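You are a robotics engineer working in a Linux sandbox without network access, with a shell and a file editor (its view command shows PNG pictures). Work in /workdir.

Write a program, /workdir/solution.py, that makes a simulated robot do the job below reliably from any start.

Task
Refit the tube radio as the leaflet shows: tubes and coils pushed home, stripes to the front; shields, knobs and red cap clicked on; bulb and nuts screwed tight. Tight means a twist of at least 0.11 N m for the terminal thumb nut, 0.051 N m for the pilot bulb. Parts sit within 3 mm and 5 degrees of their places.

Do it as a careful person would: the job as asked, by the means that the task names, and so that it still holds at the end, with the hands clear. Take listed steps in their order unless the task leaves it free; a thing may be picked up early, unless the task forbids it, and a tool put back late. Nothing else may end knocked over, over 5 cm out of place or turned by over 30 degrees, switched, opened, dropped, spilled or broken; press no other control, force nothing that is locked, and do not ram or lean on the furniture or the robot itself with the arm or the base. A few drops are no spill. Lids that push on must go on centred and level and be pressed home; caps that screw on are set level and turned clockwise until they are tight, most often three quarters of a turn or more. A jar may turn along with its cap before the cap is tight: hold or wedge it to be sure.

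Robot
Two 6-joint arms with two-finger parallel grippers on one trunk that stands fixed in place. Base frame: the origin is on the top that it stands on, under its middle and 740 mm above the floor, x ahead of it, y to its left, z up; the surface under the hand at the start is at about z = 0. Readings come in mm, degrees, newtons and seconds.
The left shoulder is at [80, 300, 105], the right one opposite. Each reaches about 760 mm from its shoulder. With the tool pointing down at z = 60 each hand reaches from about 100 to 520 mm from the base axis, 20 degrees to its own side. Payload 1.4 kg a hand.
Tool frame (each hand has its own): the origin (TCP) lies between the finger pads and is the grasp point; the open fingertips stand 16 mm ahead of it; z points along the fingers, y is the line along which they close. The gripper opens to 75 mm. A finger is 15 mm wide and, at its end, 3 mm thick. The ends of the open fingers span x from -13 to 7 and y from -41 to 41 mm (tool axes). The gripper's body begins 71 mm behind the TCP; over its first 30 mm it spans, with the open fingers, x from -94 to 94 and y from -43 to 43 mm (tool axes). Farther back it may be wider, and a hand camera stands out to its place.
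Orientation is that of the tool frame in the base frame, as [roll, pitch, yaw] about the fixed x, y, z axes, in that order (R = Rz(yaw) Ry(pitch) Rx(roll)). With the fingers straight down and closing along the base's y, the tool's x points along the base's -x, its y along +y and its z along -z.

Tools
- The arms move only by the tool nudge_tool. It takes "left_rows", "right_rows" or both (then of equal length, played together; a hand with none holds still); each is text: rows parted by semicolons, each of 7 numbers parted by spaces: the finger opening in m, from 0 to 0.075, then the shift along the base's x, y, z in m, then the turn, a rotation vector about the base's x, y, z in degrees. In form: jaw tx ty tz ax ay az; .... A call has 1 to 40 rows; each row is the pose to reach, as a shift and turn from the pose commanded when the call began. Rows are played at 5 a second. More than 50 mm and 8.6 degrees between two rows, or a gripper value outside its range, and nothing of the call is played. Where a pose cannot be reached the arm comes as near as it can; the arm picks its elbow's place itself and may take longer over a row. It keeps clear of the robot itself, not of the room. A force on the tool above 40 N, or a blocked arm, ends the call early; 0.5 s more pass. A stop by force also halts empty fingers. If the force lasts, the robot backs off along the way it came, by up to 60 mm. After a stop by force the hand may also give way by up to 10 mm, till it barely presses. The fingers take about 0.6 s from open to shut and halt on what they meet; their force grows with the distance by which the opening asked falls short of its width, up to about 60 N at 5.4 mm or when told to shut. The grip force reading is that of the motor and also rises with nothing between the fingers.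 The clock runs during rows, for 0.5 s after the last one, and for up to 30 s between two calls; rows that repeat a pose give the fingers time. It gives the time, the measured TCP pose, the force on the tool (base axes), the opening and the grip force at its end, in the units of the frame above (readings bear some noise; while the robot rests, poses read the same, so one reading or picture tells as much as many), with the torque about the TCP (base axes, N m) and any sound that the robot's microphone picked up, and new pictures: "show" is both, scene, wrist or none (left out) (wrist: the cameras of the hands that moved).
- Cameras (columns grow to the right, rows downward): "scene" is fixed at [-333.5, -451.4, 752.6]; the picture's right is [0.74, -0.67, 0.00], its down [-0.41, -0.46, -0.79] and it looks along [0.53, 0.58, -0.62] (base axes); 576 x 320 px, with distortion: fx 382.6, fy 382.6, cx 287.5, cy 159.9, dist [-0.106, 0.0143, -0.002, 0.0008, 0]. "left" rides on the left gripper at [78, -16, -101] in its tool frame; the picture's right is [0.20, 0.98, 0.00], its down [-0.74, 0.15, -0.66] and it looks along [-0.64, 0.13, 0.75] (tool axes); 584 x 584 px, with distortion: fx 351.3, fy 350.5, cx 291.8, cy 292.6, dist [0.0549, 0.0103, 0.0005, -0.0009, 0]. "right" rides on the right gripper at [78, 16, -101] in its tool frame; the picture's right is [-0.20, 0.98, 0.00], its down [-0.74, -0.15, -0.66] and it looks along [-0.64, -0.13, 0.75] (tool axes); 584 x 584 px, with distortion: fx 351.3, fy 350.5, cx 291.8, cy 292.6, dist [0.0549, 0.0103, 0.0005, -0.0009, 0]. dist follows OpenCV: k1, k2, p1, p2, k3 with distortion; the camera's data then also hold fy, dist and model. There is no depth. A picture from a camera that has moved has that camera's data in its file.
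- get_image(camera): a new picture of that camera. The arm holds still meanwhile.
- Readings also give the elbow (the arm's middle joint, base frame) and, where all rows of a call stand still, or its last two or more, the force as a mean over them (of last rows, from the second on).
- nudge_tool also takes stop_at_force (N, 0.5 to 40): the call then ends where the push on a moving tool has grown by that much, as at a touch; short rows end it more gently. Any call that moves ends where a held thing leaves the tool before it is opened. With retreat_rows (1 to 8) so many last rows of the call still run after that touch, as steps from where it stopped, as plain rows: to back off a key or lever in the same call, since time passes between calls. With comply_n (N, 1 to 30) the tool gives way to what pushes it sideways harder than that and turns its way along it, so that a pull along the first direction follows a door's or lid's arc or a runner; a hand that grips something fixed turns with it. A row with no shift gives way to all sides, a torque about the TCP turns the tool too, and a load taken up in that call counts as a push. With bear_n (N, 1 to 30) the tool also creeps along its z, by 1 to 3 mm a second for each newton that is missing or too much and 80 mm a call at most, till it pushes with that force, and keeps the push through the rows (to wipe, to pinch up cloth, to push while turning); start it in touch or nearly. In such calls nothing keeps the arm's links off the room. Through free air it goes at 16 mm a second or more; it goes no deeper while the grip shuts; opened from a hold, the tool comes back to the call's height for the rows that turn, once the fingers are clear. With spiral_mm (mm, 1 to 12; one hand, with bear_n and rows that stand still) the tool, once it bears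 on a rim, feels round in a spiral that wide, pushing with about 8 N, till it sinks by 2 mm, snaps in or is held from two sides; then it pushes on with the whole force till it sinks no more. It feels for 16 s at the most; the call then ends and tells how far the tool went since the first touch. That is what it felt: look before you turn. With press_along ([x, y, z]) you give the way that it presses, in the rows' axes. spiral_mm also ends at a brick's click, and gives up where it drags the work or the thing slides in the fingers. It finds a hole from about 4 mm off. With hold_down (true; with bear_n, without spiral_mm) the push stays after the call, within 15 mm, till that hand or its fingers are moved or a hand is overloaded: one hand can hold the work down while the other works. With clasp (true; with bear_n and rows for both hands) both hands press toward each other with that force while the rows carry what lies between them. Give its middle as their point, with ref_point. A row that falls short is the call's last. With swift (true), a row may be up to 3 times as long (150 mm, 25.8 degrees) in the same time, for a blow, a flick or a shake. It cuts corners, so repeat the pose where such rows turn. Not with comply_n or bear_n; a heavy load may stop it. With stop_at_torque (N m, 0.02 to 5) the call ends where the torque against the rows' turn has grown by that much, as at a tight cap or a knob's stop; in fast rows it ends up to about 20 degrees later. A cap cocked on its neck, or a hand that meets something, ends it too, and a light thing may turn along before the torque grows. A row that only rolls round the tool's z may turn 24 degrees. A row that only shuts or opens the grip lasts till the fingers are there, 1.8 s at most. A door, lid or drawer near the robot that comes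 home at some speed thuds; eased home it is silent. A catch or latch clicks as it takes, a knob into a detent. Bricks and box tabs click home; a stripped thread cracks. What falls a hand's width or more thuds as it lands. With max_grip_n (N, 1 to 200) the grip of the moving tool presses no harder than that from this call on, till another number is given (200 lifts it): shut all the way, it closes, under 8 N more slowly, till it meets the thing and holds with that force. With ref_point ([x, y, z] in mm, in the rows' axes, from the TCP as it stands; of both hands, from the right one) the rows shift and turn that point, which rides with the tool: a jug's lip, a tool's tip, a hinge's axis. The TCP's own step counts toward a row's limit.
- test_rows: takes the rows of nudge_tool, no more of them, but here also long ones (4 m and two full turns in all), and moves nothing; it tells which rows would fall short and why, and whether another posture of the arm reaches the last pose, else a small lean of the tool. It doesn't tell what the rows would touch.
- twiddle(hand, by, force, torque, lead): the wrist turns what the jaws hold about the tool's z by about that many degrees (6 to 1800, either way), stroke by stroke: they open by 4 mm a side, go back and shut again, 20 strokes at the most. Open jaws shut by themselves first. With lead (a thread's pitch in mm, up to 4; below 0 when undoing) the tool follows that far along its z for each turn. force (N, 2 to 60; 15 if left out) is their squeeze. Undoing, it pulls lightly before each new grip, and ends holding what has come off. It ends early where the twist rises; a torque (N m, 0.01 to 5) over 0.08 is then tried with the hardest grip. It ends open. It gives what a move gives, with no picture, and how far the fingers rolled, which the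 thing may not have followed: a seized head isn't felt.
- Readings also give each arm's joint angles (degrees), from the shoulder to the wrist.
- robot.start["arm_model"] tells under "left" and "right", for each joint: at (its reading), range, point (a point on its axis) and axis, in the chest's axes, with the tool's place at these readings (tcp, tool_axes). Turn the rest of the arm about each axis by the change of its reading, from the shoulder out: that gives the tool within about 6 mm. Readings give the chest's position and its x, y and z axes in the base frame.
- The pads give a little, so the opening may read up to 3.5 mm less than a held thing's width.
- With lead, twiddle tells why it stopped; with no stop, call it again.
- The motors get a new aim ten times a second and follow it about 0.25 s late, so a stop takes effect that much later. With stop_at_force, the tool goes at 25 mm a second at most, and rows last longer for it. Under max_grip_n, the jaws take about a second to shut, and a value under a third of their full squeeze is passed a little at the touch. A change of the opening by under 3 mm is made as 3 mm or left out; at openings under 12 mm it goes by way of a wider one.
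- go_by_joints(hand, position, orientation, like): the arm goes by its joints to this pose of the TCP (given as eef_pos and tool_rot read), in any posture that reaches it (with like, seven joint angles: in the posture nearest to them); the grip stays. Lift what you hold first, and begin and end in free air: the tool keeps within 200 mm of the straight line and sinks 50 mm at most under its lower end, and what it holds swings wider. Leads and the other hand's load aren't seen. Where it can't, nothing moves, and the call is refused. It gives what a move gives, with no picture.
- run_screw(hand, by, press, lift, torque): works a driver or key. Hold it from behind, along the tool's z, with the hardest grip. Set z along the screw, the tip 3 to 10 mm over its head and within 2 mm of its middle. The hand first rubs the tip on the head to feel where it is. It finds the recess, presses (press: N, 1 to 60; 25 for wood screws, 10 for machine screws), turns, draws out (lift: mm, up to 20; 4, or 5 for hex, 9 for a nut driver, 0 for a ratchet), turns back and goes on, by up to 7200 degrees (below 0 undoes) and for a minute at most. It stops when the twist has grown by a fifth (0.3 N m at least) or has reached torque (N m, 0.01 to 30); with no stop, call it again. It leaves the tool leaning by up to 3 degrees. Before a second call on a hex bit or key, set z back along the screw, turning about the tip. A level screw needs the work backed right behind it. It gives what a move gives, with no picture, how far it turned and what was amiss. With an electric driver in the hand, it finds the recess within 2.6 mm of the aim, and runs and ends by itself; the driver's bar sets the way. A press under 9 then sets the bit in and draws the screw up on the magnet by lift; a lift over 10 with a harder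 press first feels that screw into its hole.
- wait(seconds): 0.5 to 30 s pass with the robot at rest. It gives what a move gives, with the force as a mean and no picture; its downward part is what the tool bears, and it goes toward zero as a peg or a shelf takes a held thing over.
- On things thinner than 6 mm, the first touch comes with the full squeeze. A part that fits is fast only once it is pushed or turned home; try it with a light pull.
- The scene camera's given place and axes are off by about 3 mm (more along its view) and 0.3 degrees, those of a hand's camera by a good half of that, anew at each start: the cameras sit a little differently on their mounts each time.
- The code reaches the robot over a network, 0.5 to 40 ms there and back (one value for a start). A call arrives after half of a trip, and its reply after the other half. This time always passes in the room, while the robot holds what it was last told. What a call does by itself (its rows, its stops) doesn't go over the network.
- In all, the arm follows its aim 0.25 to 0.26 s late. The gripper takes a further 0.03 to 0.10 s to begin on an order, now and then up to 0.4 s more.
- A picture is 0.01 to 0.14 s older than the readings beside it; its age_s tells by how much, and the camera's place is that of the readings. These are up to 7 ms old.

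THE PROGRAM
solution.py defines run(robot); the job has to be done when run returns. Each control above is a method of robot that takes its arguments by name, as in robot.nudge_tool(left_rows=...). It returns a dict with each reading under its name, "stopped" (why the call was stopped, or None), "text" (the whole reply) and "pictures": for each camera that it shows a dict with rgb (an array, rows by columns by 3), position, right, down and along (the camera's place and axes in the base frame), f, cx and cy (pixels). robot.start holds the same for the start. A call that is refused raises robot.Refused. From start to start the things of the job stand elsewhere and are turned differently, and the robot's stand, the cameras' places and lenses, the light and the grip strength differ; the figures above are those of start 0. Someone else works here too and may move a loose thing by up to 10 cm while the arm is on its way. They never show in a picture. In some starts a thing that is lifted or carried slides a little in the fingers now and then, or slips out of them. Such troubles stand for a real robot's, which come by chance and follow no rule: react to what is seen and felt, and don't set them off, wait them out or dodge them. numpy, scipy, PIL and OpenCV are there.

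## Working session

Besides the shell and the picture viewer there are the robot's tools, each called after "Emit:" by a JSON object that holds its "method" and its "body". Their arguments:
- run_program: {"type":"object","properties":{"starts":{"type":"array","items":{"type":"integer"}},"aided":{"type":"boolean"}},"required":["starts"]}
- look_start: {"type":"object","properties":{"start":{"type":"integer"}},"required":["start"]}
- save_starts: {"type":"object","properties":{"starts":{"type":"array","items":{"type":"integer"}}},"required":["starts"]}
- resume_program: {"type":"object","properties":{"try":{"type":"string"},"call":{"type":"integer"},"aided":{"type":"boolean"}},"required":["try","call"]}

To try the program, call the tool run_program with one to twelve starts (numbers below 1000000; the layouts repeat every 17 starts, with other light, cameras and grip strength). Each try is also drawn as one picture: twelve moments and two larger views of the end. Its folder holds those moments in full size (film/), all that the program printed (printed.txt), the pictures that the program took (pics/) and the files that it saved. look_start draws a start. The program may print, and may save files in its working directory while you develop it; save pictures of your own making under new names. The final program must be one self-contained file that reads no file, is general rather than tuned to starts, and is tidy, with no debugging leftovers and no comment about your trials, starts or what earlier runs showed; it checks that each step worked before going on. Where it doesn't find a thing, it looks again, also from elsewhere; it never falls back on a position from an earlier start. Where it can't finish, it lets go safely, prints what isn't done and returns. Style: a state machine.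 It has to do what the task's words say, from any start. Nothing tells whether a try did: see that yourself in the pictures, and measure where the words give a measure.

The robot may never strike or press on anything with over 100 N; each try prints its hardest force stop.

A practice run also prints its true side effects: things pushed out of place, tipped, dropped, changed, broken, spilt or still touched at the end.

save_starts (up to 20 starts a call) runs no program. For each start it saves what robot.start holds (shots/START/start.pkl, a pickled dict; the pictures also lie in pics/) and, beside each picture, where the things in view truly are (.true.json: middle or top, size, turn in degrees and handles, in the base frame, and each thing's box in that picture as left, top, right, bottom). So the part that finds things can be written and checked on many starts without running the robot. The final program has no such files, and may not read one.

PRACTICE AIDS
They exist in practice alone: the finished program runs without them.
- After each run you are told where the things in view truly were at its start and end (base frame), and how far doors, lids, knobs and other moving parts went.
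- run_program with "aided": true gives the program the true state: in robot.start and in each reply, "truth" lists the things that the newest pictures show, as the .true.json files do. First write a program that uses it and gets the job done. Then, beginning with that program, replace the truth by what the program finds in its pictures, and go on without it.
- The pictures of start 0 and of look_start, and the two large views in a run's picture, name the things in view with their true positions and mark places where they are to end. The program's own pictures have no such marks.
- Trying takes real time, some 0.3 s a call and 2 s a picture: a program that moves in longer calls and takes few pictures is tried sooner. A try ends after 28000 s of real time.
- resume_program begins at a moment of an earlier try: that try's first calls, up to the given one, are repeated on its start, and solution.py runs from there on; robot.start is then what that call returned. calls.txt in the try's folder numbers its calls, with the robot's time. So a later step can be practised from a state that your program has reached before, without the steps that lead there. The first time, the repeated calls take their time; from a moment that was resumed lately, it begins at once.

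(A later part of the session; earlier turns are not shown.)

```bash
cd /workdir; ls; wc -l src/*; ls runs | tail -15; cat dev/build.py; cat dev/ed.py
```

```text
dev
pics
runs
shots
solution.py
src
start0
    19 src/00_head.py
    87 src/10_geometry.py
   152 src/20_kinematics.py
    43 src/25_contours.py
   200 src/30_things.py
   107 src/35_room.py
   157 src/40_vision.py
    71 src/42_plate.py
   231 src/44_finding.py
   249 src/60_arm.py
   216 src/65_bench.py
   220 src/70_planning.py
   296 src/80_handling.py
   218 src/90_job.py
  2266 total
026_start65
026_start66
026_start67
026_start70
027_start65
028_start68
028_start69
028_start71
028_start73
028_start74
028_start75
028_start76
028_start82
028_start84
028_start87
import glob,sys
src='\n\n'.join(open(f).read() for f in sorted(glob.glob('/workdir/src/*.py')))
open('/workdir/dev/sol.py','w').write(src)
if len(sys.argv)>1:
    extra=[] if sys.argv[1]=='final' else sys.argv[1:]
    open('/workdir/solution.py','w').write(src+''.join('\n\n'+open('/workdir/dev/'+e+'.py').read() for e in extra))
import glob
def _f(f): return glob.glob(f'/workdir/src/{f}*')[0] if str(f).isdigit() else '/workdir/'+f
def sub(f,a,b,c=1):
    f=_f(f);s=open(f).read(); assert a in s,(f,a); open(f,'w').write(s.replace(a,b,c))
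def between(f,a,z,b):
    f=_f(f);s=open(f).read(); i=s.index(a); j=s.index(z,i) if z else len(s); open(f,'w').write(s[:i]+b+s[j:])
```

```bash
cd /workdir; cat src/90_job.py
```

```text
# ------------------------------------------------------------------------- the state machine

State = Enum('State', 'SURVEY CHOOSE SEARCH INSPECT PLAN PICK SET_DOWN INSERT FASTEN CHECK '
                      'RECOVER FINISH DONE')


class Job:
    """Each state is a method that gives the next state; a Trouble leads to RECOVER."""
    MOST_TROUBLES, MOST_MOVES = 10, 24  # for one step

    def __init__(self, robot):
        self.robot, self.bench = robot, Bench(robot)
        self.done, self.troubles, self.moves = [], Counter(), Counter()
        self.shunned, self.lost_at = [], []
        self.step = self.part = self.grip = None

    @property
    def kind(self):
        return self.step[0]

    @property
    def home(self):
        return self.bench.chassis @ pose((*self.step[1], self.kind.seat))

    def run(self):
        state = State.SURVEY
        while state is not State.DONE:
            try:
                state = getattr(self, state.name.lower())()
            except (Trouble, self.robot.Refused) as trouble:
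                print(f'{state.name}: {trouble}.')
                self.troubles[self.step] += 1
                state = State.RECOVER if self.troubles[self.step] <= self.MOST_TROUBLES else State.FINISH

    def survey(self):
        bench = self.bench
        if bench.chassis is None:
            bench.find_radio()
        for arm in bench.arms:
            bench.calibrate(arm)
        bench.measure_table(25)
        bench.fixtures[-1] = find_leaflet(bench.views, bench.chassis) or bench.fixtures[-1]
        bench.explore()
        bench.seek(list(bench.missing()), [bench.chassis[:3, 3]], 16)
        return State.CHOOSE

    def choose(self):
        """The next step of the leaflet; where the order is free, awkward parts come last."""
        def candidates(step):
            wanted = sum(other[0] is step[0] for other in STEPS if other not in self.done)
            return [part for part in self.bench.parts if part.step is step] or self.bench.loose(step[0])[:wanted]

        groups = [[step for step in group if step not in self.done] for group in LEAFLET]
        if not any(groups):
            return State.FINISH
        self.step = min(next(filter(None, groups)),
                        key=lambda step: (self.troubles[step] // 2, any(part.lying for part in candidates(step))))
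        parts = candidates(self.step)
        if not parts:
            return State.SEARCH
        self.part = parts[self.troubles[self.step] // 2 % len(parts)]
        return State.PLAN if self.part.step else State.INSPECT

    def lose(self, place):
        """Strike the part off the list and look round its last place."""
        print(f'The {self.kind.name} is not where it was.')
        self.bench.parts = [part for part in self.bench.parts if part is not self.part]
        self.lost_at.append(place * (1, 1, 0))
        self.bench.views = []
        for side in (-1, 1):
            self.bench.look_at(self.lost_at[-1] + 20 * UP, np.array([0, 0.3 * side, 1]), (280, 330))
        self.bench.take_stock(place, 170)
        return State.SEARCH

    def search(self):
        bench, places = self.bench, self.lost_at or [self.bench.chassis[:3, 3]]
        if not bench.seek([self.kind], places, 12):
            bench.views, bench.phantoms = [], []
            bench.explore()
            if not bench.seek([self.kind], places, 20):
                self.troubles[self.step] += 4
                raise Trouble(f'the {self.kind.name} is not to be found')
        return State.CHOOSE

    def inspect(self):
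        """A part that close looks deny twice is passed over; if no other turns up, it is tried."""
        self.moves[self.step] += 1
        if self.moves[self.step] > self.MOST_MOVES:
            return State.FINISH
        losses = sum(length((place - self.part.middle)[:2]) < 15 for place in self.lost_at)
        part = self.part if losses == 2 else self.bench.inspect(self.part)
        if part is None:
            self.bench.phantoms += [self.part] * bool(losses)
            return self.lose(self.part.middle)
        self.part = part
        if self.kind.stripe:
            self.bench.seek_stripe(part)
        return State.PLAN

    def plan(self):
        self.moves[self.step] += 1
        if self.moves[self.step] > self.MOST_MOVES:
            return State.FINISH
        regrip = REGRIP + max(0, self.moves[self.step] - 6)
        move = Planner(self.bench, self.part, self.home, self.shunned, regrip).next_move()
        if move is None:
            raise Trouble(f'no hand gets at the {self.kind.name}')
        self.grip = Grip(self.bench, self.part, move)
        return State.PICK

    def pick(self):
        grip, part = self.grip, self.part
        if not grip.approach():
            return State.PLAN
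        grip.take()
        if not part.step:
            grip.lift()
            return State.INSERT if grip.move.to_socket else State.SET_DOWN
        grip.target = shifted(grip.target, (self.home - grip.target)[2, 3] * UP)
        if part.fastenings and not part.fast and grip.height > 0.6 * self.kind.gap:
            grip.insert(self.home)
        return State.FASTEN

    def set_down(self):
        self.grip.carry(self.grip.move.goal)
        self.grip.set_down()
        self.grip.release()
        self.grip = None
        return State.INSPECT

    def insert(self):
        grip, move = self.grip, self.grip.move
        grip.carry(move.goal, self.kind.rise)
        grip.insert(move.goal)
        self.part.step = self.step
        if self.kind.pins or grip.clicked or fastening_costs(grip.arm, self.kind, move.goal, move.hold) <= REGRIP:
            return State.FASTEN
        grip.ease()
        grip.release()
        return State.CHECK

    def fasten(self):
        if self.kind.twist:
            self.grip.ease()
        self.part.fast |= self.grip.screw() if self.kind.twist else self.grip.press()
        self.part.fastenings += 1
        self.grip.release()
        return State.CHECK

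    def check(self):
        """A part is done when it is fast and the pictures do not show it standing out, or when,
        after the hardest push, they show it all the way down."""
        bench, part, heights = self.bench, self.part, []
        bench.views, self.grip = [self.grip.arm.look()], None
        for side in (0, -1, 1):
            view = bench.look_at(part.middle, np.array([-1, side, 1.2]), part=part) if side else bench.views[0]
            heights += [height for height in [view and bench.gauge(part, self.home, view)] if height is not None]
            if heights and (part.fast and min(heights) < 2.5 or not part.fastenings):
                break
        pushes = 0 if self.kind.twist else min(part.fastenings, 3)
        pressed_home = pushes and heights and np.median(heights) < 0.4 + 0.6 * pushes
        if pressed_home or part.fast and (len(heights) < 2 or min(heights) < 2.5):
            part.frame = self.home
            self.done.append(self.step)
            self.shunned, self.lost_at, bench.phantoms = [], [], []
            return State.CHOOSE
        if not heights:
            bench.strays.add(self.kind)
            return self.lose(part.middle)
        part.frame = shifted(self.home, np.median(heights) * UP)
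        return State.PLAN

    def let_go(self):
        """Put a carried part back, open the hand and take it clear."""
        grip = self.grip
        if grip.holding and len(grip.arm.load) and not self.part.step:
            grip.rise(self.kind.rise * grip.move.to_socket)
            grip.carry(grip.origin)
            grip.set_down()
        grip.release()

    def recover(self):
        grip = self.grip
        if grip is None:
            return State.CHOOSE if self.step else State.SURVEY
        dropped, place = len(grip.arm.load) and not grip.holding, grip.frame[:3, 3]
        if dropped:
            self.bench.strays.add(self.kind)
        else:
            self.shunned.append(grip.over(0))
        if grip.clicked and grip.move.to_socket and not (dropped or self.kind.twist):
            self.part.step, self.part.fast = self.step, True
        self.let_go()
        if self.part.step:
            return State.CHECK
        self.grip = None
        if grip.missed and self.part.sureness < 0.42 and self.troubles[self.step] > 1:
            self.bench.phantoms.append(self.part)
            return self.lose(self.part.middle)
        return self.lose(place) if dropped else State.CHOOSE

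    def finish(self):
        failures = Trouble, self.robot.Refused
        if self.grip:
            with suppress(*failures):
                self.let_go()
            with suppress(*failures):
                self.grip.abandon()
        for arm in self.bench.arms:
            with suppress(*failures):
                self.bench.park(arm)
        left = [step[0].name for step in STEPS if step not in self.done]
        print('Not done: ' + ', '.join(left) + '.' if left else 'The radio is refitted.')
        return State.DONE


def run(robot):
    Job(robot).run()
```

```bash
cd /workdir; cat src/65_bench.py src/44_finding.py
```

```text
# --------------------------------------------------------------------------------- the bench

class Bench:
    """What is known about the things on the table, and the moves that serve to find it out."""

    def __init__(self, robot):
        self.arms = [Arm(robot, hand) for hand in SHOULDER]
        self.chassis, self.stand = None, pose()
        self.fixtures, self.holders, self.clutter, self.walls, self.unexplored = [], [], [], [], []
        self.parts, self.phantoms, self.views = [], [], []
        self.strays = set()  # kinds that may have fallen on the chassis

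    def other(self, arm):
        return self.arms[arm is self.arms[0]]

    def blocks(self, arm=None, *without):
        """All that stands about; for an arm that moves, also the other arm and the unknown."""
        blocks = stand_blocks(self.stand) + self.fixtures + self.holders + self.clutter + self.walls
        if arm:
            blocks += self.other(arm).blocks() + self.unexplored
        return blocks + [part.block() for part in self.parts if part not in without]

    def loose(self, kind=None):
        return [part for part in self.parts if not part.step and kind in (None, part.kind)]

    def missing(self):
        return Counter(kind for kind, _ in STEPS) - Counter(part.kind for part in self.parts)

    # Moving and looking.

    def in_the_open(self, arm, joints):
        return np.all(arm.room(joints, self.blocks(arm), arm.width) > (18, 14, 45), -1)

    def park(self, arm):
        if np.abs(arm.joints - arm.parked).max() > 5:
            arm.travel(arm.parked, self.blocks(arm))

    def go(self, arm, joints, *without):
        """Move one arm through the air, with the other out of its way."""
        self.park(self.other(arm))
        arm.travel(np.asarray(joints, float), self.blocks(arm, *without))

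    def look_at(self, target, direction=UP, distances=(170, 210, 260, 330), part=None):
        """One more picture of a place, from near this direction and unlike the last one."""
        options = []
        for arm in self.arms:
            joints, eyes = arm.outlooks(target, distances)
            joints, eyes = only((joints, eyes), self.in_the_open(arm, joints))
            rays = unit(eyes - target)
            solid = [block for block in self.blocks(arm, part) if block not in self.unexplored]
            costs = (angle_between(rays, unit(direction)) + length(eyes - target) / 5
                     + np.abs(joints - arm.joints).max(1) / 8)
            for point in target + ring(12, 0, np.arange(0, 360, 90)):
                costs += 25 * ~in_sight(point, eyes, solid)
            for view in self.views[-1:] if part else ():
                costs += 2 * np.maximum(35 - angle_between(rays, unit(view.eye - target)), 0)
            options += [(costs[i], arm, joints[i]) for i in np.argsort(costs)[:20:8]]
        for _, arm, joints in sorted(options, key=lambda option: option[0]):
            try:
                self.go(arm, joints)
            except Trouble as trouble:
                print(f'Looking from elsewhere, as {trouble}.')
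                continue
            self.views.append(arm.look())
            return self.views[-1]
        return None

    # The survey.

    def find_radio(self):
        for arm in self.arms:
            arm.travel(arm.joints - (0, 14, 4, 0, 0, 0), self.blocks(arm))
            self.park(arm)
        for posture in ((-22, 9, -7), (-30, 6, -7), (-26, 14, -20)):
            for arm in self.arms:
                for swing in (25, -17, -60):
                    self.go(arm, (arm.side * swing, *posture, 0, 0))
                    self.views.append(arm.look())
                arm.gains = white_balance([view.rgb for view in self.views[-3:]])
                for view in self.views[-3:]:
                    view.classify(arm.gains)
            self.chassis = find_chassis(self.views)
            if self.chassis is not None:
                leaflet = self.chassis @ pose((130, 0, -PLATE_HEIGHT), rot(1, 25))
                self.fixtures = [*chassis_blocks(self.chassis), Block(leaflet, (0, -340, 0), (100, 340, 300))]
                self.unexplored = unknown_blocks(self.chassis)
                self.measure_table(-130)
                return
        raise Trouble('the radio is not to be seen')

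    def measure_table(self, margin):
        """Keep the arms over the table, and park them as far outward as it allows."""
        for view in self.views:
            view.place()
        self.walls = table_walls(self.views, margin)
        for arm in self.arms:
            postures = np.array([arm.raised([arm.side * swing, 0, 0, 0, 0, 0]) for swing in range(0, 61, 5)])
            arm.parked = postures[max(0, np.sum(arm.room(postures, self.walls, 75)[:, 0] > 18) - 1)]

    def calibrate(self, arm, wanted=12):
        """Look at the plate from the postures that tell most about the arm."""
        outlooks = [arm.outlooks(placed(self.chassis, (10, y, 0)), (200, 270)) for y in (-70, 0, 70)]
        joints, eyes = joined(outlooks)
        joints = np.random.default_rng(0).permutation(joints[eyes[:, 2] > 190])[:2000]
        joints = joints[self.in_the_open(arm, joints)][:300]
        for _ in range(2 * wanted):
            if len(arm.model.sightings) >= wanted or not len(joints):
                break
            gain = np.linalg.slogdet(arm.model.doubt(joints))[1]
            if not arm.model.sightings:
                gain = -(arm.model.tool(joints) @ arm.model.mount())[:, 2, 2] * 5
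            best = joints[np.argmax(gain - np.abs(joints - arm.joints).max(1) / 150)]
            joints = joints[length(joints - best) > 25]
            with suppress(NoWay):
                self.go(arm, best)
                self.views.append(arm.look())
                learn_from_plate(self.views[-1], self.chassis, self.fixtures[1:])
        if len(arm.model.sightings) < 4:
            raise Trouble(f'the {arm.hand} camera cannot make out the plate')

    def explore(self):
        """Look over all the table within reach, and find what stands and lies on it."""
        self.unexplored = unknown_blocks(self.chassis)
        self.parts = [part for part in self.parts if part.step]
        for arm in self.arms[::-1]:
            for radius, swings in ((470, (-45, -17, 12, 40, 68)), (230, (90, 45, 0, -45, -85))):
                for target in SHOULDER[arm.hand] * (1, 1, 0) + ring(radius, 55, np.multiply(swings, arm.side)):
                    if gaps_at(target, self.walls) > -100:
                        self.look_at(target, UP, (240, 290))
        self.measure_table(25)
        shift = np.mean([arm.model.values[:3] for arm in self.arms], 0) * (0.6, 1, 0)
        self.stand = find_mast(self.views, pose(shift), self.fixtures)
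        self.holders, self.clutter = find_holders(self.views, self.walls), []
        for holder in self.holders:
            for side in (-1, 1):
                self.look_at(holder.frame[:3, 3] + 25 * UP, np.array([-1, 0.6 * side, 1]))
        filled = [Block(holder.frame, -holder.half, holder.half + 100 * UP) for holder in self.holders]
        self.clutter = find_clutter(self.views, self.walls, self.blocks() + filled)
        self.take_stock()
        self.unexplored = []

    # The parts.

    def take_stock(self, place=(0, 0), radius=np.inf):
        """Bring the list of parts in line with what the pictures show round a place."""
        blocks, known = self.blocks(None, *self.loose()), []
        for part in self.loose():
            views = best_views(self.views, part.middle, part.kind.radius, self.blocks(None, part))
            near = length(part.middle[:2] - place[:2]) < radius
            if not (near and views) or likeness(part.kind, part.frame[None], views)[0] > 0.1:
                known.append(part)
        self.parts = [part for part in self.parts if part.step]
        grid = table_grid(self.walls, 4, place, radius)
        known += sightings(self.missing(), self.views, covered_spots(self.views, grid, self.holders), blocks)
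        plate = np.where(self.fixtures[0].distance(grid + UP)[..., None] < 0, grid + PLATE_HEIGHT * UP, np.nan)
        known += [part for part in sightings(self.strays & set(self.missing()), self.views, plate, blocks)
                  if part.sureness > 0.33]
        for surplus, least in ((False, 0.27), (True, 0.38)):
            for part in sorted(known, key=lambda part: -part.sureness):
                rivals = self.parts + [other for other in self.phantoms if part.sureness < other.sureness + 0.1]
                if part.sureness > least and (surplus or self.missing()[part.kind]):
                    if not any(part.overlaps(other) for other in rivals):
                        self.parts.append(part)

    def seek(self, kinds, places, looks):
        """Look wherever the table has not been seen bare, near these places first."""
        grid, tried = table_grid(self.walls, 6), []
        reach = np.min([length((grid - shoulder)[..., :2]) for shoulder in SHOULDER.values()], 0)
        away = np.min([length((grid - place)[..., :2]) for place in places], 0)
        while len(tried) < looks and any(self.missing()[kind] for kind in kinds):
            bare = colour_share(self.views, grid + 5 * UP, bits('table')) > 0.4
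            depth = ndimage.distance_transform_edt(np.pad(
                ~bare & (reach < 680) & (gaps_at(grid + 9 * UP, self.blocks() + tried) > 3), 1))[1:-1, 1:-1] * 6
            if depth.max() < 10:
                break
            spot = grid[depth > 10][np.argmax((3 * np.minimum(depth, 60) - away)[depth > 10])]
            tried.append(column(pose(spot), 45, 0, 20))
            if self.look_at(spot + 10 * UP, UP, (240, 290, 360)):
                self.take_stock(spot, 170)
        return not any(self.missing()[kind] for kind in kinds)

    def inspect(self, part):
        """What close pictures show in place of a loose part; None if it is not of its kind."""
        kind, self.views = part.kind, []
        side = -part.frame[:3, 2 if part.lying else 0]
        target = part.middle if part.lying or not kind.stripe else placed(part.frame, 18 * UP)
        for direction in (side + 0.7 * UP, side + 3 * UP, 0.9 * UP - side)[:2 + (kind is SHIELD and part.lying)]:
            self.look_at(target, direction, part=part)
        self.parts.remove(part)
        before = list(self.parts)
        self.take_stock(part.middle, 20 + kind.radius)
        found = [new for new in self.loose(kind) if new not in before]
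        return min(found, key=lambda new: length(new.middle - part.middle), default=None)

    def seek_stripe(self, part):
        """Look round a part till its stripe shows, as far as the arms can."""
        for looks_left in (2, 1, 0):
            part.frame, part.stripe_seen = find_stripe(part.kind, part.frame, self.views, self.blocks(None, part))
            if part.stripe_seen or not looks_left:
                return
            self.look_at(placed(part.frame, 10 * UP), 0.6 * UP - part.frame[:3, 0], part=part)

    def as_seen(self, view, frame):
        """Where a frame on the chassis is to the arm that took this picture."""
        plate = match_plate(view, self.chassis, self.blocks())
        return view.camera @ inverse(plate.frame) @ frame if plate.share > 0.5 else frame

    def gauge(self, part, home, view):
        """How far a part stands out of its place; None if the picture does not show it there."""
        home = self.as_seen(view, home)
        blocks = [block for block in self.blocks() if length((block.frame - home)[:2, 3]) > 8]
        matches = [match_part(part.kind, shifted(home, height * UP), [view], on_table(0.4, 0, 2, 0.5), (5, 3, 2), blocks)
                   for height in np.arange(0, part.kind.gap, 3)]
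        best = max(matches, key=lambda match: match.share)
        shows = best.share > 0.3 and likeness(part.kind, best.frame[None], [view])[0] > 0.12
        return best.frame[2, 3] - home[2, 3] if shows else None
# ------------------------------------------------------------------ finding things in pictures

def on_table(shift, turn, height=0.0, tilt=0.0):
    """The spread of a thing that rests on something level."""
    spread = np.diag([shift, shift, height, tilt, tilt, turn])
    return spread[:, spread.any(0)]


def spotted(frames, points):
    """The same points in each of many frames."""
    return points @ np.swapaxes(frames[:, :3, :3], 1, 2) + frames[:, None, :3, 3]


def find_leaflet(views, chassis):
    """The block taken by the sheet that leans back behind the chassis; None if it does not show."""
    def sheet(y, up):
        return np.stack(np.broadcast_arrays(0.45 * up, y, 0.89 * up), -1).reshape(-1, 3)

    along, up, ends = np.linspace(-195, 195, 9), np.arange(15, 150, 25), np.array([[-1], [1]])
    paper = np.r_[sheet(along, 10), sheet(ends * 200, up)]
    table = np.r_[sheet(along, 0) - (10, 0, 0), sheet(ends * 222, up)]
    colours = np.repeat([bits(LIGHT), bits('table wood')], [len(paper), len(table)])
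    behind = placed(chassis, sheet(1.5 * along, 60) + (180, 0, -PLATE_HEIGHT))
    blocks = chassis_blocks(chassis)[:2]
    views = sorted(views, key=lambda view: -view.sees(behind, blocks).sum() / length(view.eye - behind[4]))[:12]

    def score(frames):
        points = spotted(frames, np.r_[paper, table])
        return np.tanh(sum(agreement(view, points, colours) * view.sees(points, blocks) for view in views) / 3).mean(1)

    def contour(frame, view):
        edges = joined([stroke(*sheet(ends * 210, 0), -UP, LIGHT, 'table', 60)]
                       + [stroke(*sheet(y, np.array([0, 280])), (0, y, 0), LIGHT, 'any', 30) for y in (-210, 210)])
        return only(edges, in_sight(placed(frame, edges[0]), view.eye, blocks))

    frames = np.array([search(score, chassis @ pose((x, 0, -PLATE_HEIGHT)), on_table(1, 1) * (15, 70, 5), 5, 200)
                       for x in (125, 160, 195, 230)])
    scores = score(frames)
    if scores.max() < 0.3:
        return None
    frame = match_edges(views, contour, frames[np.argmax(scores)], on_table(8, 2), (10, 6, 4), 4).frame
    return Block(frame @ pose(axes=rot(1, 26)), (-2, -213, 0), (150, 213, 300))


def colour_share(views, points, colours, far=700, blocks=()):
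    """The share of the pictures in which each point has one of its colours; NaN if none shows it."""
    votes, seen = np.zeros((2, *points.shape[:-1]))
    for view in views:
        weight = np.maximum(1 - length(points - view.eye) / far, 0) ** 2
        classes = view.classes_at(view.project(points))
        if blocks:
            classes *= view.sees(points, blocks)
        votes += weight * (classes & colours > 0)
        seen += weight * (classes > 0)
    return votes / np.where(seen > 0.03, seen, np.nan)


def table_grid(walls, step, place=(0, 0), radius=np.inf):
    back, left, right = (wall.frame[i, 3] + sign * (wall.half[i] + 45)
                         for wall, i, sign in zip(walls, (0, 1, 1), (-1, -1, 1)))
    low, high = np.clip(np.add.outer((-radius, radius), place[:2]), (-20, right), (back, left))
    return np.dstack(np.mgrid[low[0]:high[0] + 2 * step:step, low[1]:high[1] + 2 * step:step, :1])


def boxes_round(mask, grid, least, height):
    """A block over each patch of a mask that covers at least so many square mm."""
    labels, count = ndimage.label(mask)
    step, blocks = grid[1, 0, 0] - grid[0, 0, 0], []
    for patch in (grid[labels == label + 1] for label in range(count)):
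        if len(patch) * step ** 2 >= least:
            middle, size, turn = cv2.minAreaRect(np.float32(patch[:, :2]))
            half = (np.array(size) + step) / 2
            blocks.append(Block(pose((*middle, 0), rot(2, turn)), (*-half, 0), (*half, height)))
    return blocks


def find_holders(views, walls):
    grid = table_grid(walls, 4)
    wood = colour_share(views, grid + HOLDER_HEIGHT * UP, bits('wood')) > 0.4
    wood = ndimage.binary_closing(ndimage.binary_opening(wood), iterations=4)
    wood &= colour_share(views, grid + HOLDER_HEIGHT * UP, bits('table')) < 0.25
    return boxes_round(ndimage.binary_opening(ndimage.binary_fill_holes(wood), np.ones((2, 2))),
                       grid, 4000, HOLDER_HEIGHT)


def find_clutter(views, walls, blocks):
    """Blocks over all else that is tall and covers a good piece of the table."""
    grid = table_grid(walls, 8)
    low = colour_share(views, grid, bits('table'), 1000) < 0.3
    low[low] = gaps_at(grid[low], blocks) > 20
    tall = low.copy()
    for height in (0, 60):
        tall[tall] = colour_share(views, grid[tall] + height * UP, bits('table'), 1000, blocks) < 0.3
    tall = ndimage.binary_dilation(ndimage.binary_opening(tall, np.ones((5, 5))), iterations=6, mask=low)
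    return boxes_round(ndimage.binary_dilation(tall, iterations=2), grid, 1500, 185)


def best_views(views, point, size, blocks, count=4):
    """Near pictures that show a point and its surroundings, from differing directions."""
    around = point + np.r_[ring(size, 0, np.arange(0, 360, 90)), [(0, 0, 0), (0, 0, size)]]
    views = [view for view in views if length(view.eye - point) < 560 and view.classes_at(view.project(point))]
    worth = np.array([view.sees(around, blocks).mean() ** 3 * 300 / length(view.eye - point) for view in views])
    rays, chosen = unit(np.reshape([view.eye for view in views], (-1, 3)) - point), []
    while len(chosen) < count and worth.max(initial=0) > 0.15:
        best = np.argmax(worth)
        chosen.append(views[best])
        worth *= np.minimum(angle_between(rays, rays[best]) / 35, 1)
    return chosen


def likeness(kind, frames, views):
    """From 0 to 1: how well the colours in and round each frame suit a part of this kind."""
    points, normals, colours, weights = kind.looks(frames[-1]).skin
    points, normals = spotted(frames, points), normals @ np.swapaxes(frames[:, :3, :3], 1, 2)
    sums = np.zeros((4, len(frames)))
    for view in views:
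        facing = np.sum(normals * unit(view.eye - points), -1)
        inside, outside = (view.classes_at(view.project(points + reach * normals))
                           for reach in (0, 2.5 + kind.radius / 6))
        face = weights * np.maximum(facing - 0.15, 0) * (inside > 0)
        rim = weights * np.maximum(0.4 - np.abs(facing), 0) * (outside > 0)
        apart = 0.5 * (outside & colours == 0) + 0.5 * (outside & bits('table wood') > 0)
        sums += [terms.sum(1) for terms in (face * (inside & colours > 0), face, rim * apart, rim)]
    sums[1::2] += weights.sum() * np.array([[0.01], [0.002]])
    return sums[0] / sums[1] * (0.2 + 0.8 * sums[2] / sums[3])


def match_part(kind, frame, views, spread, reaches, blocks=(), start=np.zeros(6)):
    """Fit a part by its edges; the turns of the spread and the first twist are about its middle."""
    def contour(centred, view):
        points, *rest = kind.looks(frame).contour(placed(inverse(centred), view.eye) + kind.middle)
        points = points - kind.middle
        return only((points, *rest), in_sight(placed(centred, points), view.eye, blocks))
    match = match_edges(views, contour, frame @ pose(kind.middle), spread, reaches, start=start)
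    match.frame = match.frame @ pose(-kind.middle)
    return match


def find_stripe(kind, frame, views, blocks):
    """The frame turned so that its stripe is where the pictures show or hide it, and whether
    it shows."""
    colours, top = kind.stripe
    radius, angles = kind.corners[1, 0], np.arange(180, 540)
    points = placed(frame, ring(radius, np.linspace(3, top - 2, 7)[:, None], angles))
    normals = ring(1, 0, angles) @ frame[:3, :3].T
    width = int(np.degrees(4 / radius))
    contrast, seen = np.zeros((2, 360))
    for view in views:
        facing = np.median(np.sum(normals * unit(view.eye - points), -1) * view.sees(points, blocks), 0)
        green = cv2.remap(view.rgb[..., 1], np.float32(view.project(points)), None, cv2.INTER_LINEAR)
        shade = ndimage.uniform_filter1d(np.log(green + 8.0), width // 2 | 1, mode='wrap')
        shade *= 1 if colours == LIGHT else -1
        flanks = np.maximum(np.roll(shade, width, 1), np.roll(shade, -width, 1))
        contrast = np.maximum(contrast, np.median(shade - flanks, 0) * (facing > 0.35))
        seen += facing > 0.5
    if contrast.max() < 0.3:
        hidden = np.argmin(ndimage.gaussian_filter1d(seen, 40, mode='wrap'))
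        return frame @ pose(axes=rot(2, hidden * (seen[0] > 0))), False
    frame = frame @ pose(axes=rot(2, np.argmax(contrast)))
    sides = joined([stroke((-radius, y, 1), (-radius, y, top - 1), (0, y, 0), colours, 'any', 10) for y in (-2, 2)])
    return match_edges(views[-1:], lambda *_: sides, frame, np.r_[0, 0, 0, 2 * frame[:3, 2]][:, None], (3, 2)).frame, True


def sureness(kind, frame, views, blocks):
    """From 0 to 1: how well a part in this frame suits the pictures' colours and edges."""
    edges = [match_part(kind, frame, [view], on_table(1.5, 1, 1), (4, 2), blocks).share for view in views]
    return np.sqrt(likeness(kind, frame[None], views)[0]) * np.mean(edges)


def closer_fit(kind, frame, views, blocks, shift):
    """The best frame near the given one for a part at rest."""
    back, lying = pose(-kind.middle), abs(frame[2, 2]) < 0.7
    frame = search(lambda frames: likeness(kind, frames @ back, views), frame @ pose(kind.middle),
                   on_table(shift, 10 * lying), 3, 40) @ back
    return match_part(kind, frame, views, on_table(3, 5 * lying), (6, 3), blocks).frame


def find_mast(views, frame, blocks):
    views = best_views(views, placed(frame, (40, 0, 30)), 30, blocks)
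    return closer_fit(MAST_FOOT, frame, views, blocks, 8) if views else frame


def usualness(kind, frames):
    """Parts are seldom upside down, and tubes seldom lie."""
    return np.where(frames[..., 2, 2] < (0.7 if kind.glass else -0.7), 0.7, 1)


def covered_spots(views, grid, holders):
    """The grid laid over the table and the holders; NaN where they show bare."""
    spots, ground = grid.astype(float), np.full(grid.shape[:2], bits('table'))
    for holder in holders:
        over = holder.distance(grid + UP) < 0
        spots[over, 2], ground[over] = HOLDER_HEIGHT, bits('table wood')
    bare = [colour_share(views, spots + height * UP, ground) for height in (7, SHIELD.height)]
    return np.where(np.fmin(*bare)[..., None] < 0.55, spots, np.nan)


def guesses(kinds, views, spots, blocks):
    """Rough frames of parts that rest on a grid of spots 4 mm apart."""
    covered = np.isfinite(spots[..., 0])
    covered[covered] = gaps_at(spots[covered] + 7 * UP, blocks) > 4
    depth = ndimage.distance_transform_edt(covered) * 4 * bool(kinds)
    cells = np.argwhere(depth > 5)
    for tile in np.unique(cells // 12, axis=0):
        inside = cells[(cells // 12 == tile).all(1)]
        places, depths = spots[tuple(inside.T)], depth[tuple(inside.T)]
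        seeing = best_views(views, places[np.argmax(depths)] + 15 * UP, 14, blocks)
        for kind in kinds if seeing else ():
            tried = places[(inside % (1 + (kind.radius > 10)) == 0).all(1) & (depths > kind.radius / 3)]
            upright, lying, inverted = kind.rests
            sunk = tried - kind.pins * UP * (tried[:, 2:] == HOLDER_HEIGHT)
            for frames in (pose(sunk) @ upright, pose(tried)[:, None] @ [inverted, *SPINS[::3] @ lying]):
                frames = frames.reshape(-1, 4, 4)
                middles = spotted(frames, kind.middle[None])[:, 0]
                frames = frames[colour_share(seeing, middles, np.bitwise_or.reduce(kind.colours)) > 0.2]
                if len(frames):
                    scores = likeness(kind, frames, seeing) * usualness(kind, frames)
                    yield scores.max(), kind, frames[np.argmax(scores)]


def sightings(kinds, views, spots, blocks):
    """Likely parts of these kinds; several may claim the same place."""
    rough = sorted(guesses(kinds, views, spots, blocks), key=lambda guess: -guess[0])
    for kind in kinds:
        for frame in [frame for score, other, frame in rough if other is kind and score > 0.15][:12]:
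            seeing = best_views(views, placed(frame, kind.middle), kind.radius, blocks)
            for turn in (0, 180)[:bool(seeing) * (1 + (abs(frame[2, 2]) < 0.7))]:
                start = twisted(frame @ pose(kind.middle), np.r_[np.zeros(5), turn]) @ pose(-kind.middle)
                found = closer_fit(kind, start, seeing, blocks, kind.radius / 4)
                trust = usualness(kind, found) * (1 - 0.25 / len(seeing) ** 2)
                yield Part(kind, found, trust * sureness(kind, found, seeing, blocks))
```

```bash
cd /workdir; cat src/35_room.py src/30_things.py src/00_head.py
```

```text
# --------------------------------------------------------------------------------- obstacles

ROOMY = 25.0  # a clearance beyond which nothing is gained


class Block:
    """A box between two corners of a frame, its upright edges rounded."""

    def __init__(self, frame, low, high, rounding=0.0):
        self.frame = frame @ pose(np.add(low, high) / 2)
        self.half, self.rounding = np.subtract(high, low) / 2, rounding
        self.span = np.abs(self.frame[:3, :3]) @ self.half

    def distance(self, points):
        def corner(a, b):
            return np.hypot(np.maximum(a, 0), np.maximum(b, 0)) + np.minimum(np.maximum(a, b), 0)
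        local = np.abs((points - self.frame[:3, 3]) @ self.frame[:3, :3]) - self.half
        x, y, z = np.moveaxis(local, -1, 0)
        return corner(corner(x + self.rounding, y + self.rounding) - self.rounding, z)


def column(frame, radius, low, high):
    return Block(frame, (-radius, -radius, low), (radius, radius, high), radius)


def clearance(spheres, blocks, enough=ROOMY):
    """The least gap to the blocks for each set of spheres (..., spheres, x y z radius)."""
    flat = spheres.reshape(-1, 4)
    gaps = np.full(len(flat), enough)
    low, high = (flat[:, :3].T - flat[:, 3] - enough).copy(), (flat[:, :3].T + flat[:, 3] + enough).copy()
    lowest, highest = low.min(1, initial=np.inf), high.max(1, initial=-np.inf)
    for block in blocks:
        first, last = block.frame[:3, 3] - block.span, block.frame[:3, 3] + block.span
        if (lowest < last).all() and (highest > first).all():
            near = np.flatnonzero(((low < last[:, None]) & (high > first[:, None])).all(0))
            gaps[near] = np.minimum(gaps[near], block.distance(flat[near, :3]) - flat[near, 3])
    return gaps.reshape(spheres.shape[:-1]).min(-1)


def gaps_at(points, blocks, enough=ROOMY):
    return clearance(np.insert(points, 3, 0, -1)[..., None, :], blocks, enough)


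def moved_spheres(frames, spheres):
    spheres = np.asarray(spheres, float)
    centres = spheres[:, :3] @ np.swapaxes(frames[..., :3, :3], -1, -2) + frames[..., None, :3, 3]
    return np.concatenate([centres, np.broadcast_to(spheres[:, 3:], centres.shape[:-1] + (1,))], -1)


def finger_section(depth):
    """Back edge, front edge and thickness of a finger at some z of the tool."""
    return np.interp(depth, [-52, -38, -22, 15.5], [-92, -60, -40, -7]), 7.0, 6.9 - depth / 4


@lru_cache(None)
def hand_spheres(hand, jaw):
    spheres = []
    for depth in (13.8, 9, 3, -4, -13, -24, -37, -53):
        back, front, thick = finger_section(depth)
        count = 2 + int((front - back - thick) / max(14, 1.1 * thick))
        spheres += [(x, side * (jaw + thick) / 2, depth, thick / 2) for side in (-1, 1)
                    for x in np.linspace(back + thick / 2, front - thick / 2 + 0.5, count)]
    spheres += [(x, y, -80, 17) for x in (-82, -56, -30, -4) for y in (-30, 0, 30)]
    spheres += [(-44, 0, z, 35) for z in (-110, -145, -180)] + [(-82, 0, -104, 19)]
    camera = np.array([83, -17.5 if hand == 'left' else 17.5, -107, 18])
    spheres += [camera, *np.linspace((-15, 0, -122, 13), camera * [1, 1, 1, 0.6], 5)[1:4]]
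    return np.array(spheres, float)


LINK_SPHERES = {1: [(0, 0, z, 38) for z in (120, 170, 215, 264)],
                2: [(x, 0, 58, 38) for x in (55, 105, 155, 200, 245)],
                3: [(48, 0, -28, 36), (68, 0, -74, 38)]}


def stand_blocks(frame):
    """The mast of the fixed camera and the feet of the arms."""
    blocks = [column(frame, 51, 0, 52), Block(frame, (-36, -36, 0), (36, 36, 80)),
              column(frame, 28, 0, 115), column(frame @ pose((0, 0, 90), rot(1, -21)), 26, 0, 600)]
    for foot in frame @ pose([shoulder * (1, 1, 0) for shoulder in SHOULDER.values()]):
        blocks += [column(foot, 56, 0, 140), Block(foot, (-42, -106, 0), (42, 106, 18))]
    return blocks


@lru_cache(None)
def keep_out(hand):
    """Roughly where the robot will not take a hand, going by its own readings."""
    blocks = [column(pose(), 60, 0, 92), column(pose((0, 0, 90), rot(1, -21)), 38, 0, 600)]
    for name, shoulder in SHOULDER.items():
        foot, more = pose(shoulder * (1, 1, 0)), 20 * (name != hand)
        half = np.array([39, 116, 59]) + more
        blocks += [column(foot, 54 + more, 0, 105 + 2 * more), Block(foot, -half, half)]
    return blocks


def chassis_blocks(frame):
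    blocks = [Block(frame, (-107, -180, -PLATE_HEIGHT), (103, 180, 0)),
              Block(frame, (38, -163, 0), (94, -87, 57))]
    for kind, place in STEPS:
        if kind.post:
            blocks.append(column(frame @ pose((*place, 0)), kind.post, 0, kind.entry))
    return blocks


def unknown_blocks(chassis):
    """The room to keep out of before the things on the table are known."""
    return [Block(pose(), (-200, -1100, 0), (900, 1100, 100)), Block(pose(), (480, -1100, 0), (900, 1100, 180)),
            Block(chassis, (-600, 190, 0), (600, 1400, 75)), Block(chassis, (-600, -1400, 0), (600, -190, 75))]
# ------------------------------------------------------------------------------------- parts
# A part's frame has z along its axis, the origin in the foot of its body and the stripe at -x.
# On a mirroring face, marked 'any', edges count whatever colour they show.
# The chassis' frame has its origin in the middle of the top plate and its front at -x.

@dataclass(eq=False)
class Kind:
    name: str
    outline: tuple       # (radius, height, colours up to the next corner), from the foot up
    grips: tuple = ()    # (height on the part, how far that point is ahead of the TCP)
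    seat: float = 0.0    # height of its foot over the plate when it is home
    entry: float = 0.0   # ... when it first meets its socket
    clear: float = 0.0   # ... when it passes over all that it encloses
    stripe: tuple = ()   # (colour, top); it is 4 mm wide and begins at the foot
    pins: float = 0.0    # their length
    glass: tuple = ()    # (radius, height) of a clear envelope
    post: float = 0.0    # radius of what stands on the plate to take it
    twist: float = 0.0   # N m that count as tight
    crease: float = -1.0  # height of a blunt corner that shows as an edge
    side_grips: tuple = ()  # more heights at which it can be taken from the side
    when_lying: 'Kind' = None  # its looks then, if they differ

    def __post_init__(self):
        self.corners = np.array([corner[:2] for corner in self.outline], float)
        self.colours = np.array([bits(corner[2]) for corner in self.outline[:-1]])
        self.sides = np.diff(self.corners, axis=0)
        self.normals = unit(self.sides)[:, ::-1] * (1, -1)
        self.hull = np.array([*self.corners, *self.glass, (10 * (self.pins > 0), -self.pins)])
        self.radius, self.height = self.hull.max(0)
        self.middle = np.array([0, 0, (self.height - self.pins) / 2])
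        self.opening, self.rise = 2 * self.radius + 12, max(0, self.clear - 35)
        self.gap = self.entry - self.seat
        lying = min((self.resting(tilt) for tilt in np.arange(75, 105, 0.5)),
                    key=lambda frame: placed(frame, self.middle)[2] + 3 * abs(frame[2, 2]))
        self.rests = self.resting(0), lying, self.resting(180)
        at, side = (np.repeat(column, 9, 0) for column in self.spread(self.radius / 5 + self.height / 25))
        angle = np.arange(len(side)) * 41.7
        colours = self.colours[side] & ~bits('any')
        weights = at[:, 0] / np.sqrt((colours[:, None] == colours) @ at[:, 0])
        self.skin = only((ring(*at.T, angle), ring(*self.normals[side].T, angle), colours, weights), colours > 0)

    def looks(self, frame):
        return self.when_lying if self.when_lying and abs(frame[2, 2]) < 0.5 else self

    def resting(self, tilt):
        """Its frame when it rests at this tilt with its middle over the origin."""
        frame = pose(axes=rot(1, tilt)) @ pose(-self.middle)
        return shifted(frame, -self.extent(frame)[0] * UP)

    def extent(self, frame):
        """The heights of its lowest and highest point."""
        heights = frame[2, 3] + self.hull[:, 1] * frame[2, 2]
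        radii = self.hull[:, 0] * length(frame[2, :2])
        return np.min(heights - radii), np.max(heights + radii)

    def spheres(self):
        size = min(self.radius, self.height / 2)
        heights = np.linspace(size - self.pins, self.height - size, int(self.height / size) + 1)
        return np.array([(0, 0, height, self.radius + 1) for height in heights])

    def spread(self, spacing):
        """Points spread evenly along the outline, with the side that each lies on."""
        ends = np.r_[0, np.cumsum(length(self.sides))]
        at = np.interp(np.arange(spacing / 2, ends[-1], spacing), ends, np.arange(len(ends)))
        side = at.astype(int)
        return self.corners[side] + self.sides[side] * (at % 1)[:, None], side

    def showing(self, points, eye):
        """Which points the part does not hide: their rays meet none of its cones."""
        points, rays = points[:, None], unit(eye - points)[:, None]
        across, up = self.normals[:, 0] ** 2, self.normals[:, 1]
        level = np.sum(self.normals * self.corners[:-1], 1) - up * points[..., 2]
        a = across * length(rays[..., :2]) ** 2 - (up * rays[..., 2]) ** 2 + 1e-12
        b = across * np.sum((points * rays)[..., :2], -1) + level * up * rays[..., 2]
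        c = across * length(points[..., :2]) ** 2 - level ** 2
        steps = (np.multiply.outer((-1, 1), np.sqrt(np.maximum(b * b - a * c, 0))) - b) / a
        hits = points + steps[..., None] * rays
        hits = np.stack([length(hits[..., :2]), hits[..., 2]], -1) - self.corners[:-1]
        along = np.sum(hits * self.sides, -1) / length(self.sides) ** 2
        met = (np.abs(np.sum(hits * self.normals, -1)) < 0.01) & (np.abs(along - 0.5) < 0.5)
        return ~(met & (steps > 0.5)).any((0, 2))

    def contour(self, eye, spacing=1.5):
        """Its silhouette and the plain edges within it, as seen from the eye."""
        at, side = self.spread(spacing)
        normal = self.normals[side]
        cosine = np.sum(normal * (at - (0, eye[2])), 1) / (normal[:, 0] * length(eye[:2]) + 1e-9)
        at, side, normal, cosine = only((at, side, normal, cosine), np.abs(cosine) < 0.9)
        contours = [(ring(*at.T, angle), ring(*self.sides[side].T, angle), ring(*normal.T, angle),
                     self.colours[side], np.full(len(side), bits('any')))
                    for angle in heading(eye) + np.outer((-1, 1), np.degrees(np.arccos(cosine)))]
        counts = (2 * np.pi * self.corners[1:-1, 0] / spacing).astype(int)
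        above = np.repeat(np.arange(len(counts)), counts) + 1
        angle = np.concatenate([np.linspace(0, 360, count, endpoint=False) for count in counts])
        points, tangents = ring(*self.corners[above].T, angle), ring(1, 0, angle + 90)
        lower, upper = (ring(*self.normals[side].T, angle) for side in (above - 1, above))
        slants = [np.sum(normal * unit(eye - points), 1) for normal in (lower, upper)]
        first, second = self.colours[above - 1], self.colours[above]
        anything = np.full(len(above), bits('any'))
        contours.append(only((points, tangents, lower + upper, np.where(slants[0] > 0, first, second), anything),
                             slants[0] * slants[1] < 0))
        plain = (first & second == 0) | (np.sum(lower * upper, 1) < 0.4) | (self.corners[above, 1] == self.crease)
        contours.append(only((points, tangents, ring(*self.sides[above].T, angle), first,
                              np.where(second, second, anything)), plain & (np.minimum(*slants) > 0.2)))
        contour = joined(contours)
        return only(contour, (contour[3] > 0) & self.showing(contour[0], eye))


def coil(colour, stripe):
    wound = colour + ' copper'
    outline = ((0, 0, colour), (15.6, 0, colour), (16, 15, wound), (16.4, 17, wound),
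               (16.4, 45, colour), (16, 52, ''), (18, 52, colour), (18, 56, colour),
               (13, 56, colour), (13, 52, colour), (0, 52))
    return Kind(colour + ' coil', outline, ((48, 0), (50, 8)), 0, 14, 14, (stripe, 13), 14,
                side_grips=(8, 28))


def knob(name, colour, skirt, inlay):
    outline = ((0, 0, ''), (3.3, 0, colour), (skirt, 0, colour), (skirt, 2.5, colour),
               (skirt - 1, 3.5, colour), (skirt - 1.7, 18, colour), (skirt - 2.5, 19.4, colour + ' wood grey'),
               (inlay, 19.4, 'brass'), (inlay - 0.5, 20, 'brass'), (0, 20.1))
    return Kind(name, outline, ((12, 9), (14, 11)), 3, 16, 16, post=5)


def tube(name, colour, stripe, base, mica, silver, glass, grip):
    """mica: the discs' radius and heights; silver: the corners of the mirrored top."""
    disc, low, high = mica
    outline = ((0, 0, colour), (base, 0, colour), (base, 23, ''), (4, 24, ''), (4, low, ''),
               (disc, low, ''), (disc / 2, low + 0.5, ''), (disc / 2, high - 0.5, ''),
               (disc, high, 'grey'), (0, high, ''), (0, silver[0][1], ''),
               *((*corner, 'grey') for corner in silver))
    return Kind(name, outline, ((grip, 0),), 0, 14, 14, (stripe, 21), 14, glass, side_grips=(14, grip - 14))


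LIGHT = 'pale grey'
NUT = Kind('thumb nut', ((2.8, 0, 'brass'), (7, 0, 'brass'), (7, 4, 'brass'), (11, 4, 'brass'),
                         (10.8, 14, 'brass'), (2.8, 14, ''), (2.8, 0)),
           ((9, 10), (10, 12)), 6, 19, 19, post=7, twist=0.11)
BULB = Kind('pilot bulb', ((0, 0, 'brass'), (2.5, 0, 'brass'), (4.2, 2, 'brass'), (4.2, 10, 'brass'),
                           (5.8, 10, 'brass'), (6, 12, 'pale'), (7.5, 15, 'pale'),
                           (7.5, 24, 'pale'), (5.5, 28.5, 'pale'), (0, 30)),
            ((20, 9), (21, 14)), 2, 12, 12, post=10.5, twist=0.051)
CAP = Kind('red cap', ((0, 12, ''), (11, 12, ''), (11, 0, ''), (13.5, 0, 'grey any'), (13.3, 12, 'red'),
                       (12.7, 29, 'red'), (10.5, 36, 'red'), (0, 39)),
           ((22, 6), (23, 11)), 0, 12, 33, crease=36, side_grips=(8,))
# The upright faces of a shield mirror what it rests on.
LYING_SHIELD = Kind('lying shield', ((0, 0, 'dark grey'), (19.7, 0, 'grey'), (19.5, 77, 'grey table'),
                                     (16.5, 82, 'table wood'), (6.8, 82, 'dark grey'), (0, 82)), crease=82)
SHIELD = Kind('tube shield', ((0, 0, 'dark grey'), (19.7, 0, 'any'), (19.5, 77, 'grey table any'),
                              (16.5, 82, 'grey pale brown'), (6.8, 82, 'dark table'), (0, 82)),
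              ((62, 2), (64, 9), (42, 4)), 0, 7, 75, post=18, side_grips=(10, 26, 72),
              crease=82, when_lying=LYING_SHIELD)
SMALL_KNOB = knob('small knob', 'brown', 13.3, 6.3)
LARGE_KNOB = knob('large knob', 'dark', 19.3, 9.7)
RED_COIL, YELLOW_COIL, BLUE_COIL = coil('red', LIGHT), coil('yellow', 'dark'), coil('blue', LIGHT)
SLIM_TUBE = tube('slim tube', 'dark', LIGHT, 14, (10, 30, 57), ((11.5, 67), (7, 72.5), (0, 74)),
                 ((13.5, 60),), 52)
POWER_TUBE = tube('power tube', 'brown', LIGHT, 16, (13.5, 36, 75), ((13, 89), (8, 96), (0, 97)),
                  ((20, 58), (18, 68), (12.5, 88)), 60)
RECTIFIER = tube('rectifier tube', LIGHT, 'red', 16, (15.5, 37, 78), ((12.5, 94.5), (6, 99.5), (0, 100)),
                 ((22, 62), (23, 74), (20, 87)), 74)
MAST_FOOT = Kind('foot of the mast', ((0, 0, ''), (50, 0, 'grey dark'), (50, 50, 'grey dark'), (0, 50)))

PLATE_HEIGHT, HOLDER_HEIGHT = 50.0, 20.0
# The leaflet's steps in their order, with each part's place on the plate.
LEAFLET = (((NUT, (-70, 152)), (NUT, (-70, 102))),
           ((BULB, (-70, -148)),),
           ((CAP, (-70, -148)),),
           ((LARGE_KNOB, (-70, -24)), (SMALL_KNOB, (-70, 42)), (SMALL_KNOB, (-70, -88))),
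           ((BLUE_COIL, (-4, -140)), (YELLOW_COIL, (-4, 0)), (RED_COIL, (-4, 140))),
           ((SLIM_TUBE, (-4, -70)), (SLIM_TUBE, (-4, 70))),
           ((SHIELD, (-4, 70)), (SHIELD, (-4, -70))),
           ((RECTIFIER, (64, -25)),),
           ((POWER_TUBE, (64, 55)), (POWER_TUBE, (64, 130))))
STEPS = sum(LEAFLET, ())


@dataclass(eq=False)
class Part:
    kind: Kind
    frame: np.ndarray
    sureness: float
    stripe_seen: bool = False
    step: tuple = None   # the step in whose place it sits, loosely or fitted
    fastenings: int = 0  # how often it was pressed or screwed there
    fast: bool = False   # whether it clicked or got tight

    @property
    def lying(self):
        return abs(self.frame[2, 2]) < 0.7

    @property
    def middle(self):
        return placed(self.frame, self.kind.middle)

    def block(self):
        return column(self.frame, self.kind.radius, -self.kind.pins, self.kind.height)

    def overlaps(self, other):
        return clearance(moved_spheres(self.frame, self.kind.spheres() * (1, 1, 1, 0.5)), [other.block()]) < 0
"""Refit the tube radio in the order of its leaflet.

Lengths are in mm, angles in degrees, forces in N; a pose is a 4 x 4 matrix. Each arm is first
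calibrated on the print of the chassis. A state machine (class Job) then takes the parts one by
one: find, plan, pick, carry, fit and check, setting a part down for a new grip where needed.
"""
import itertools
import re
from collections import Counter
from contextlib import suppress
from dataclasses import dataclass
from enum import Enum
from functools import lru_cache

import cv2
import numpy as np
from scipy import ndimage
from scipy.sparse.csgraph import dijkstra
from scipy.spatial.transform import Rotation
```

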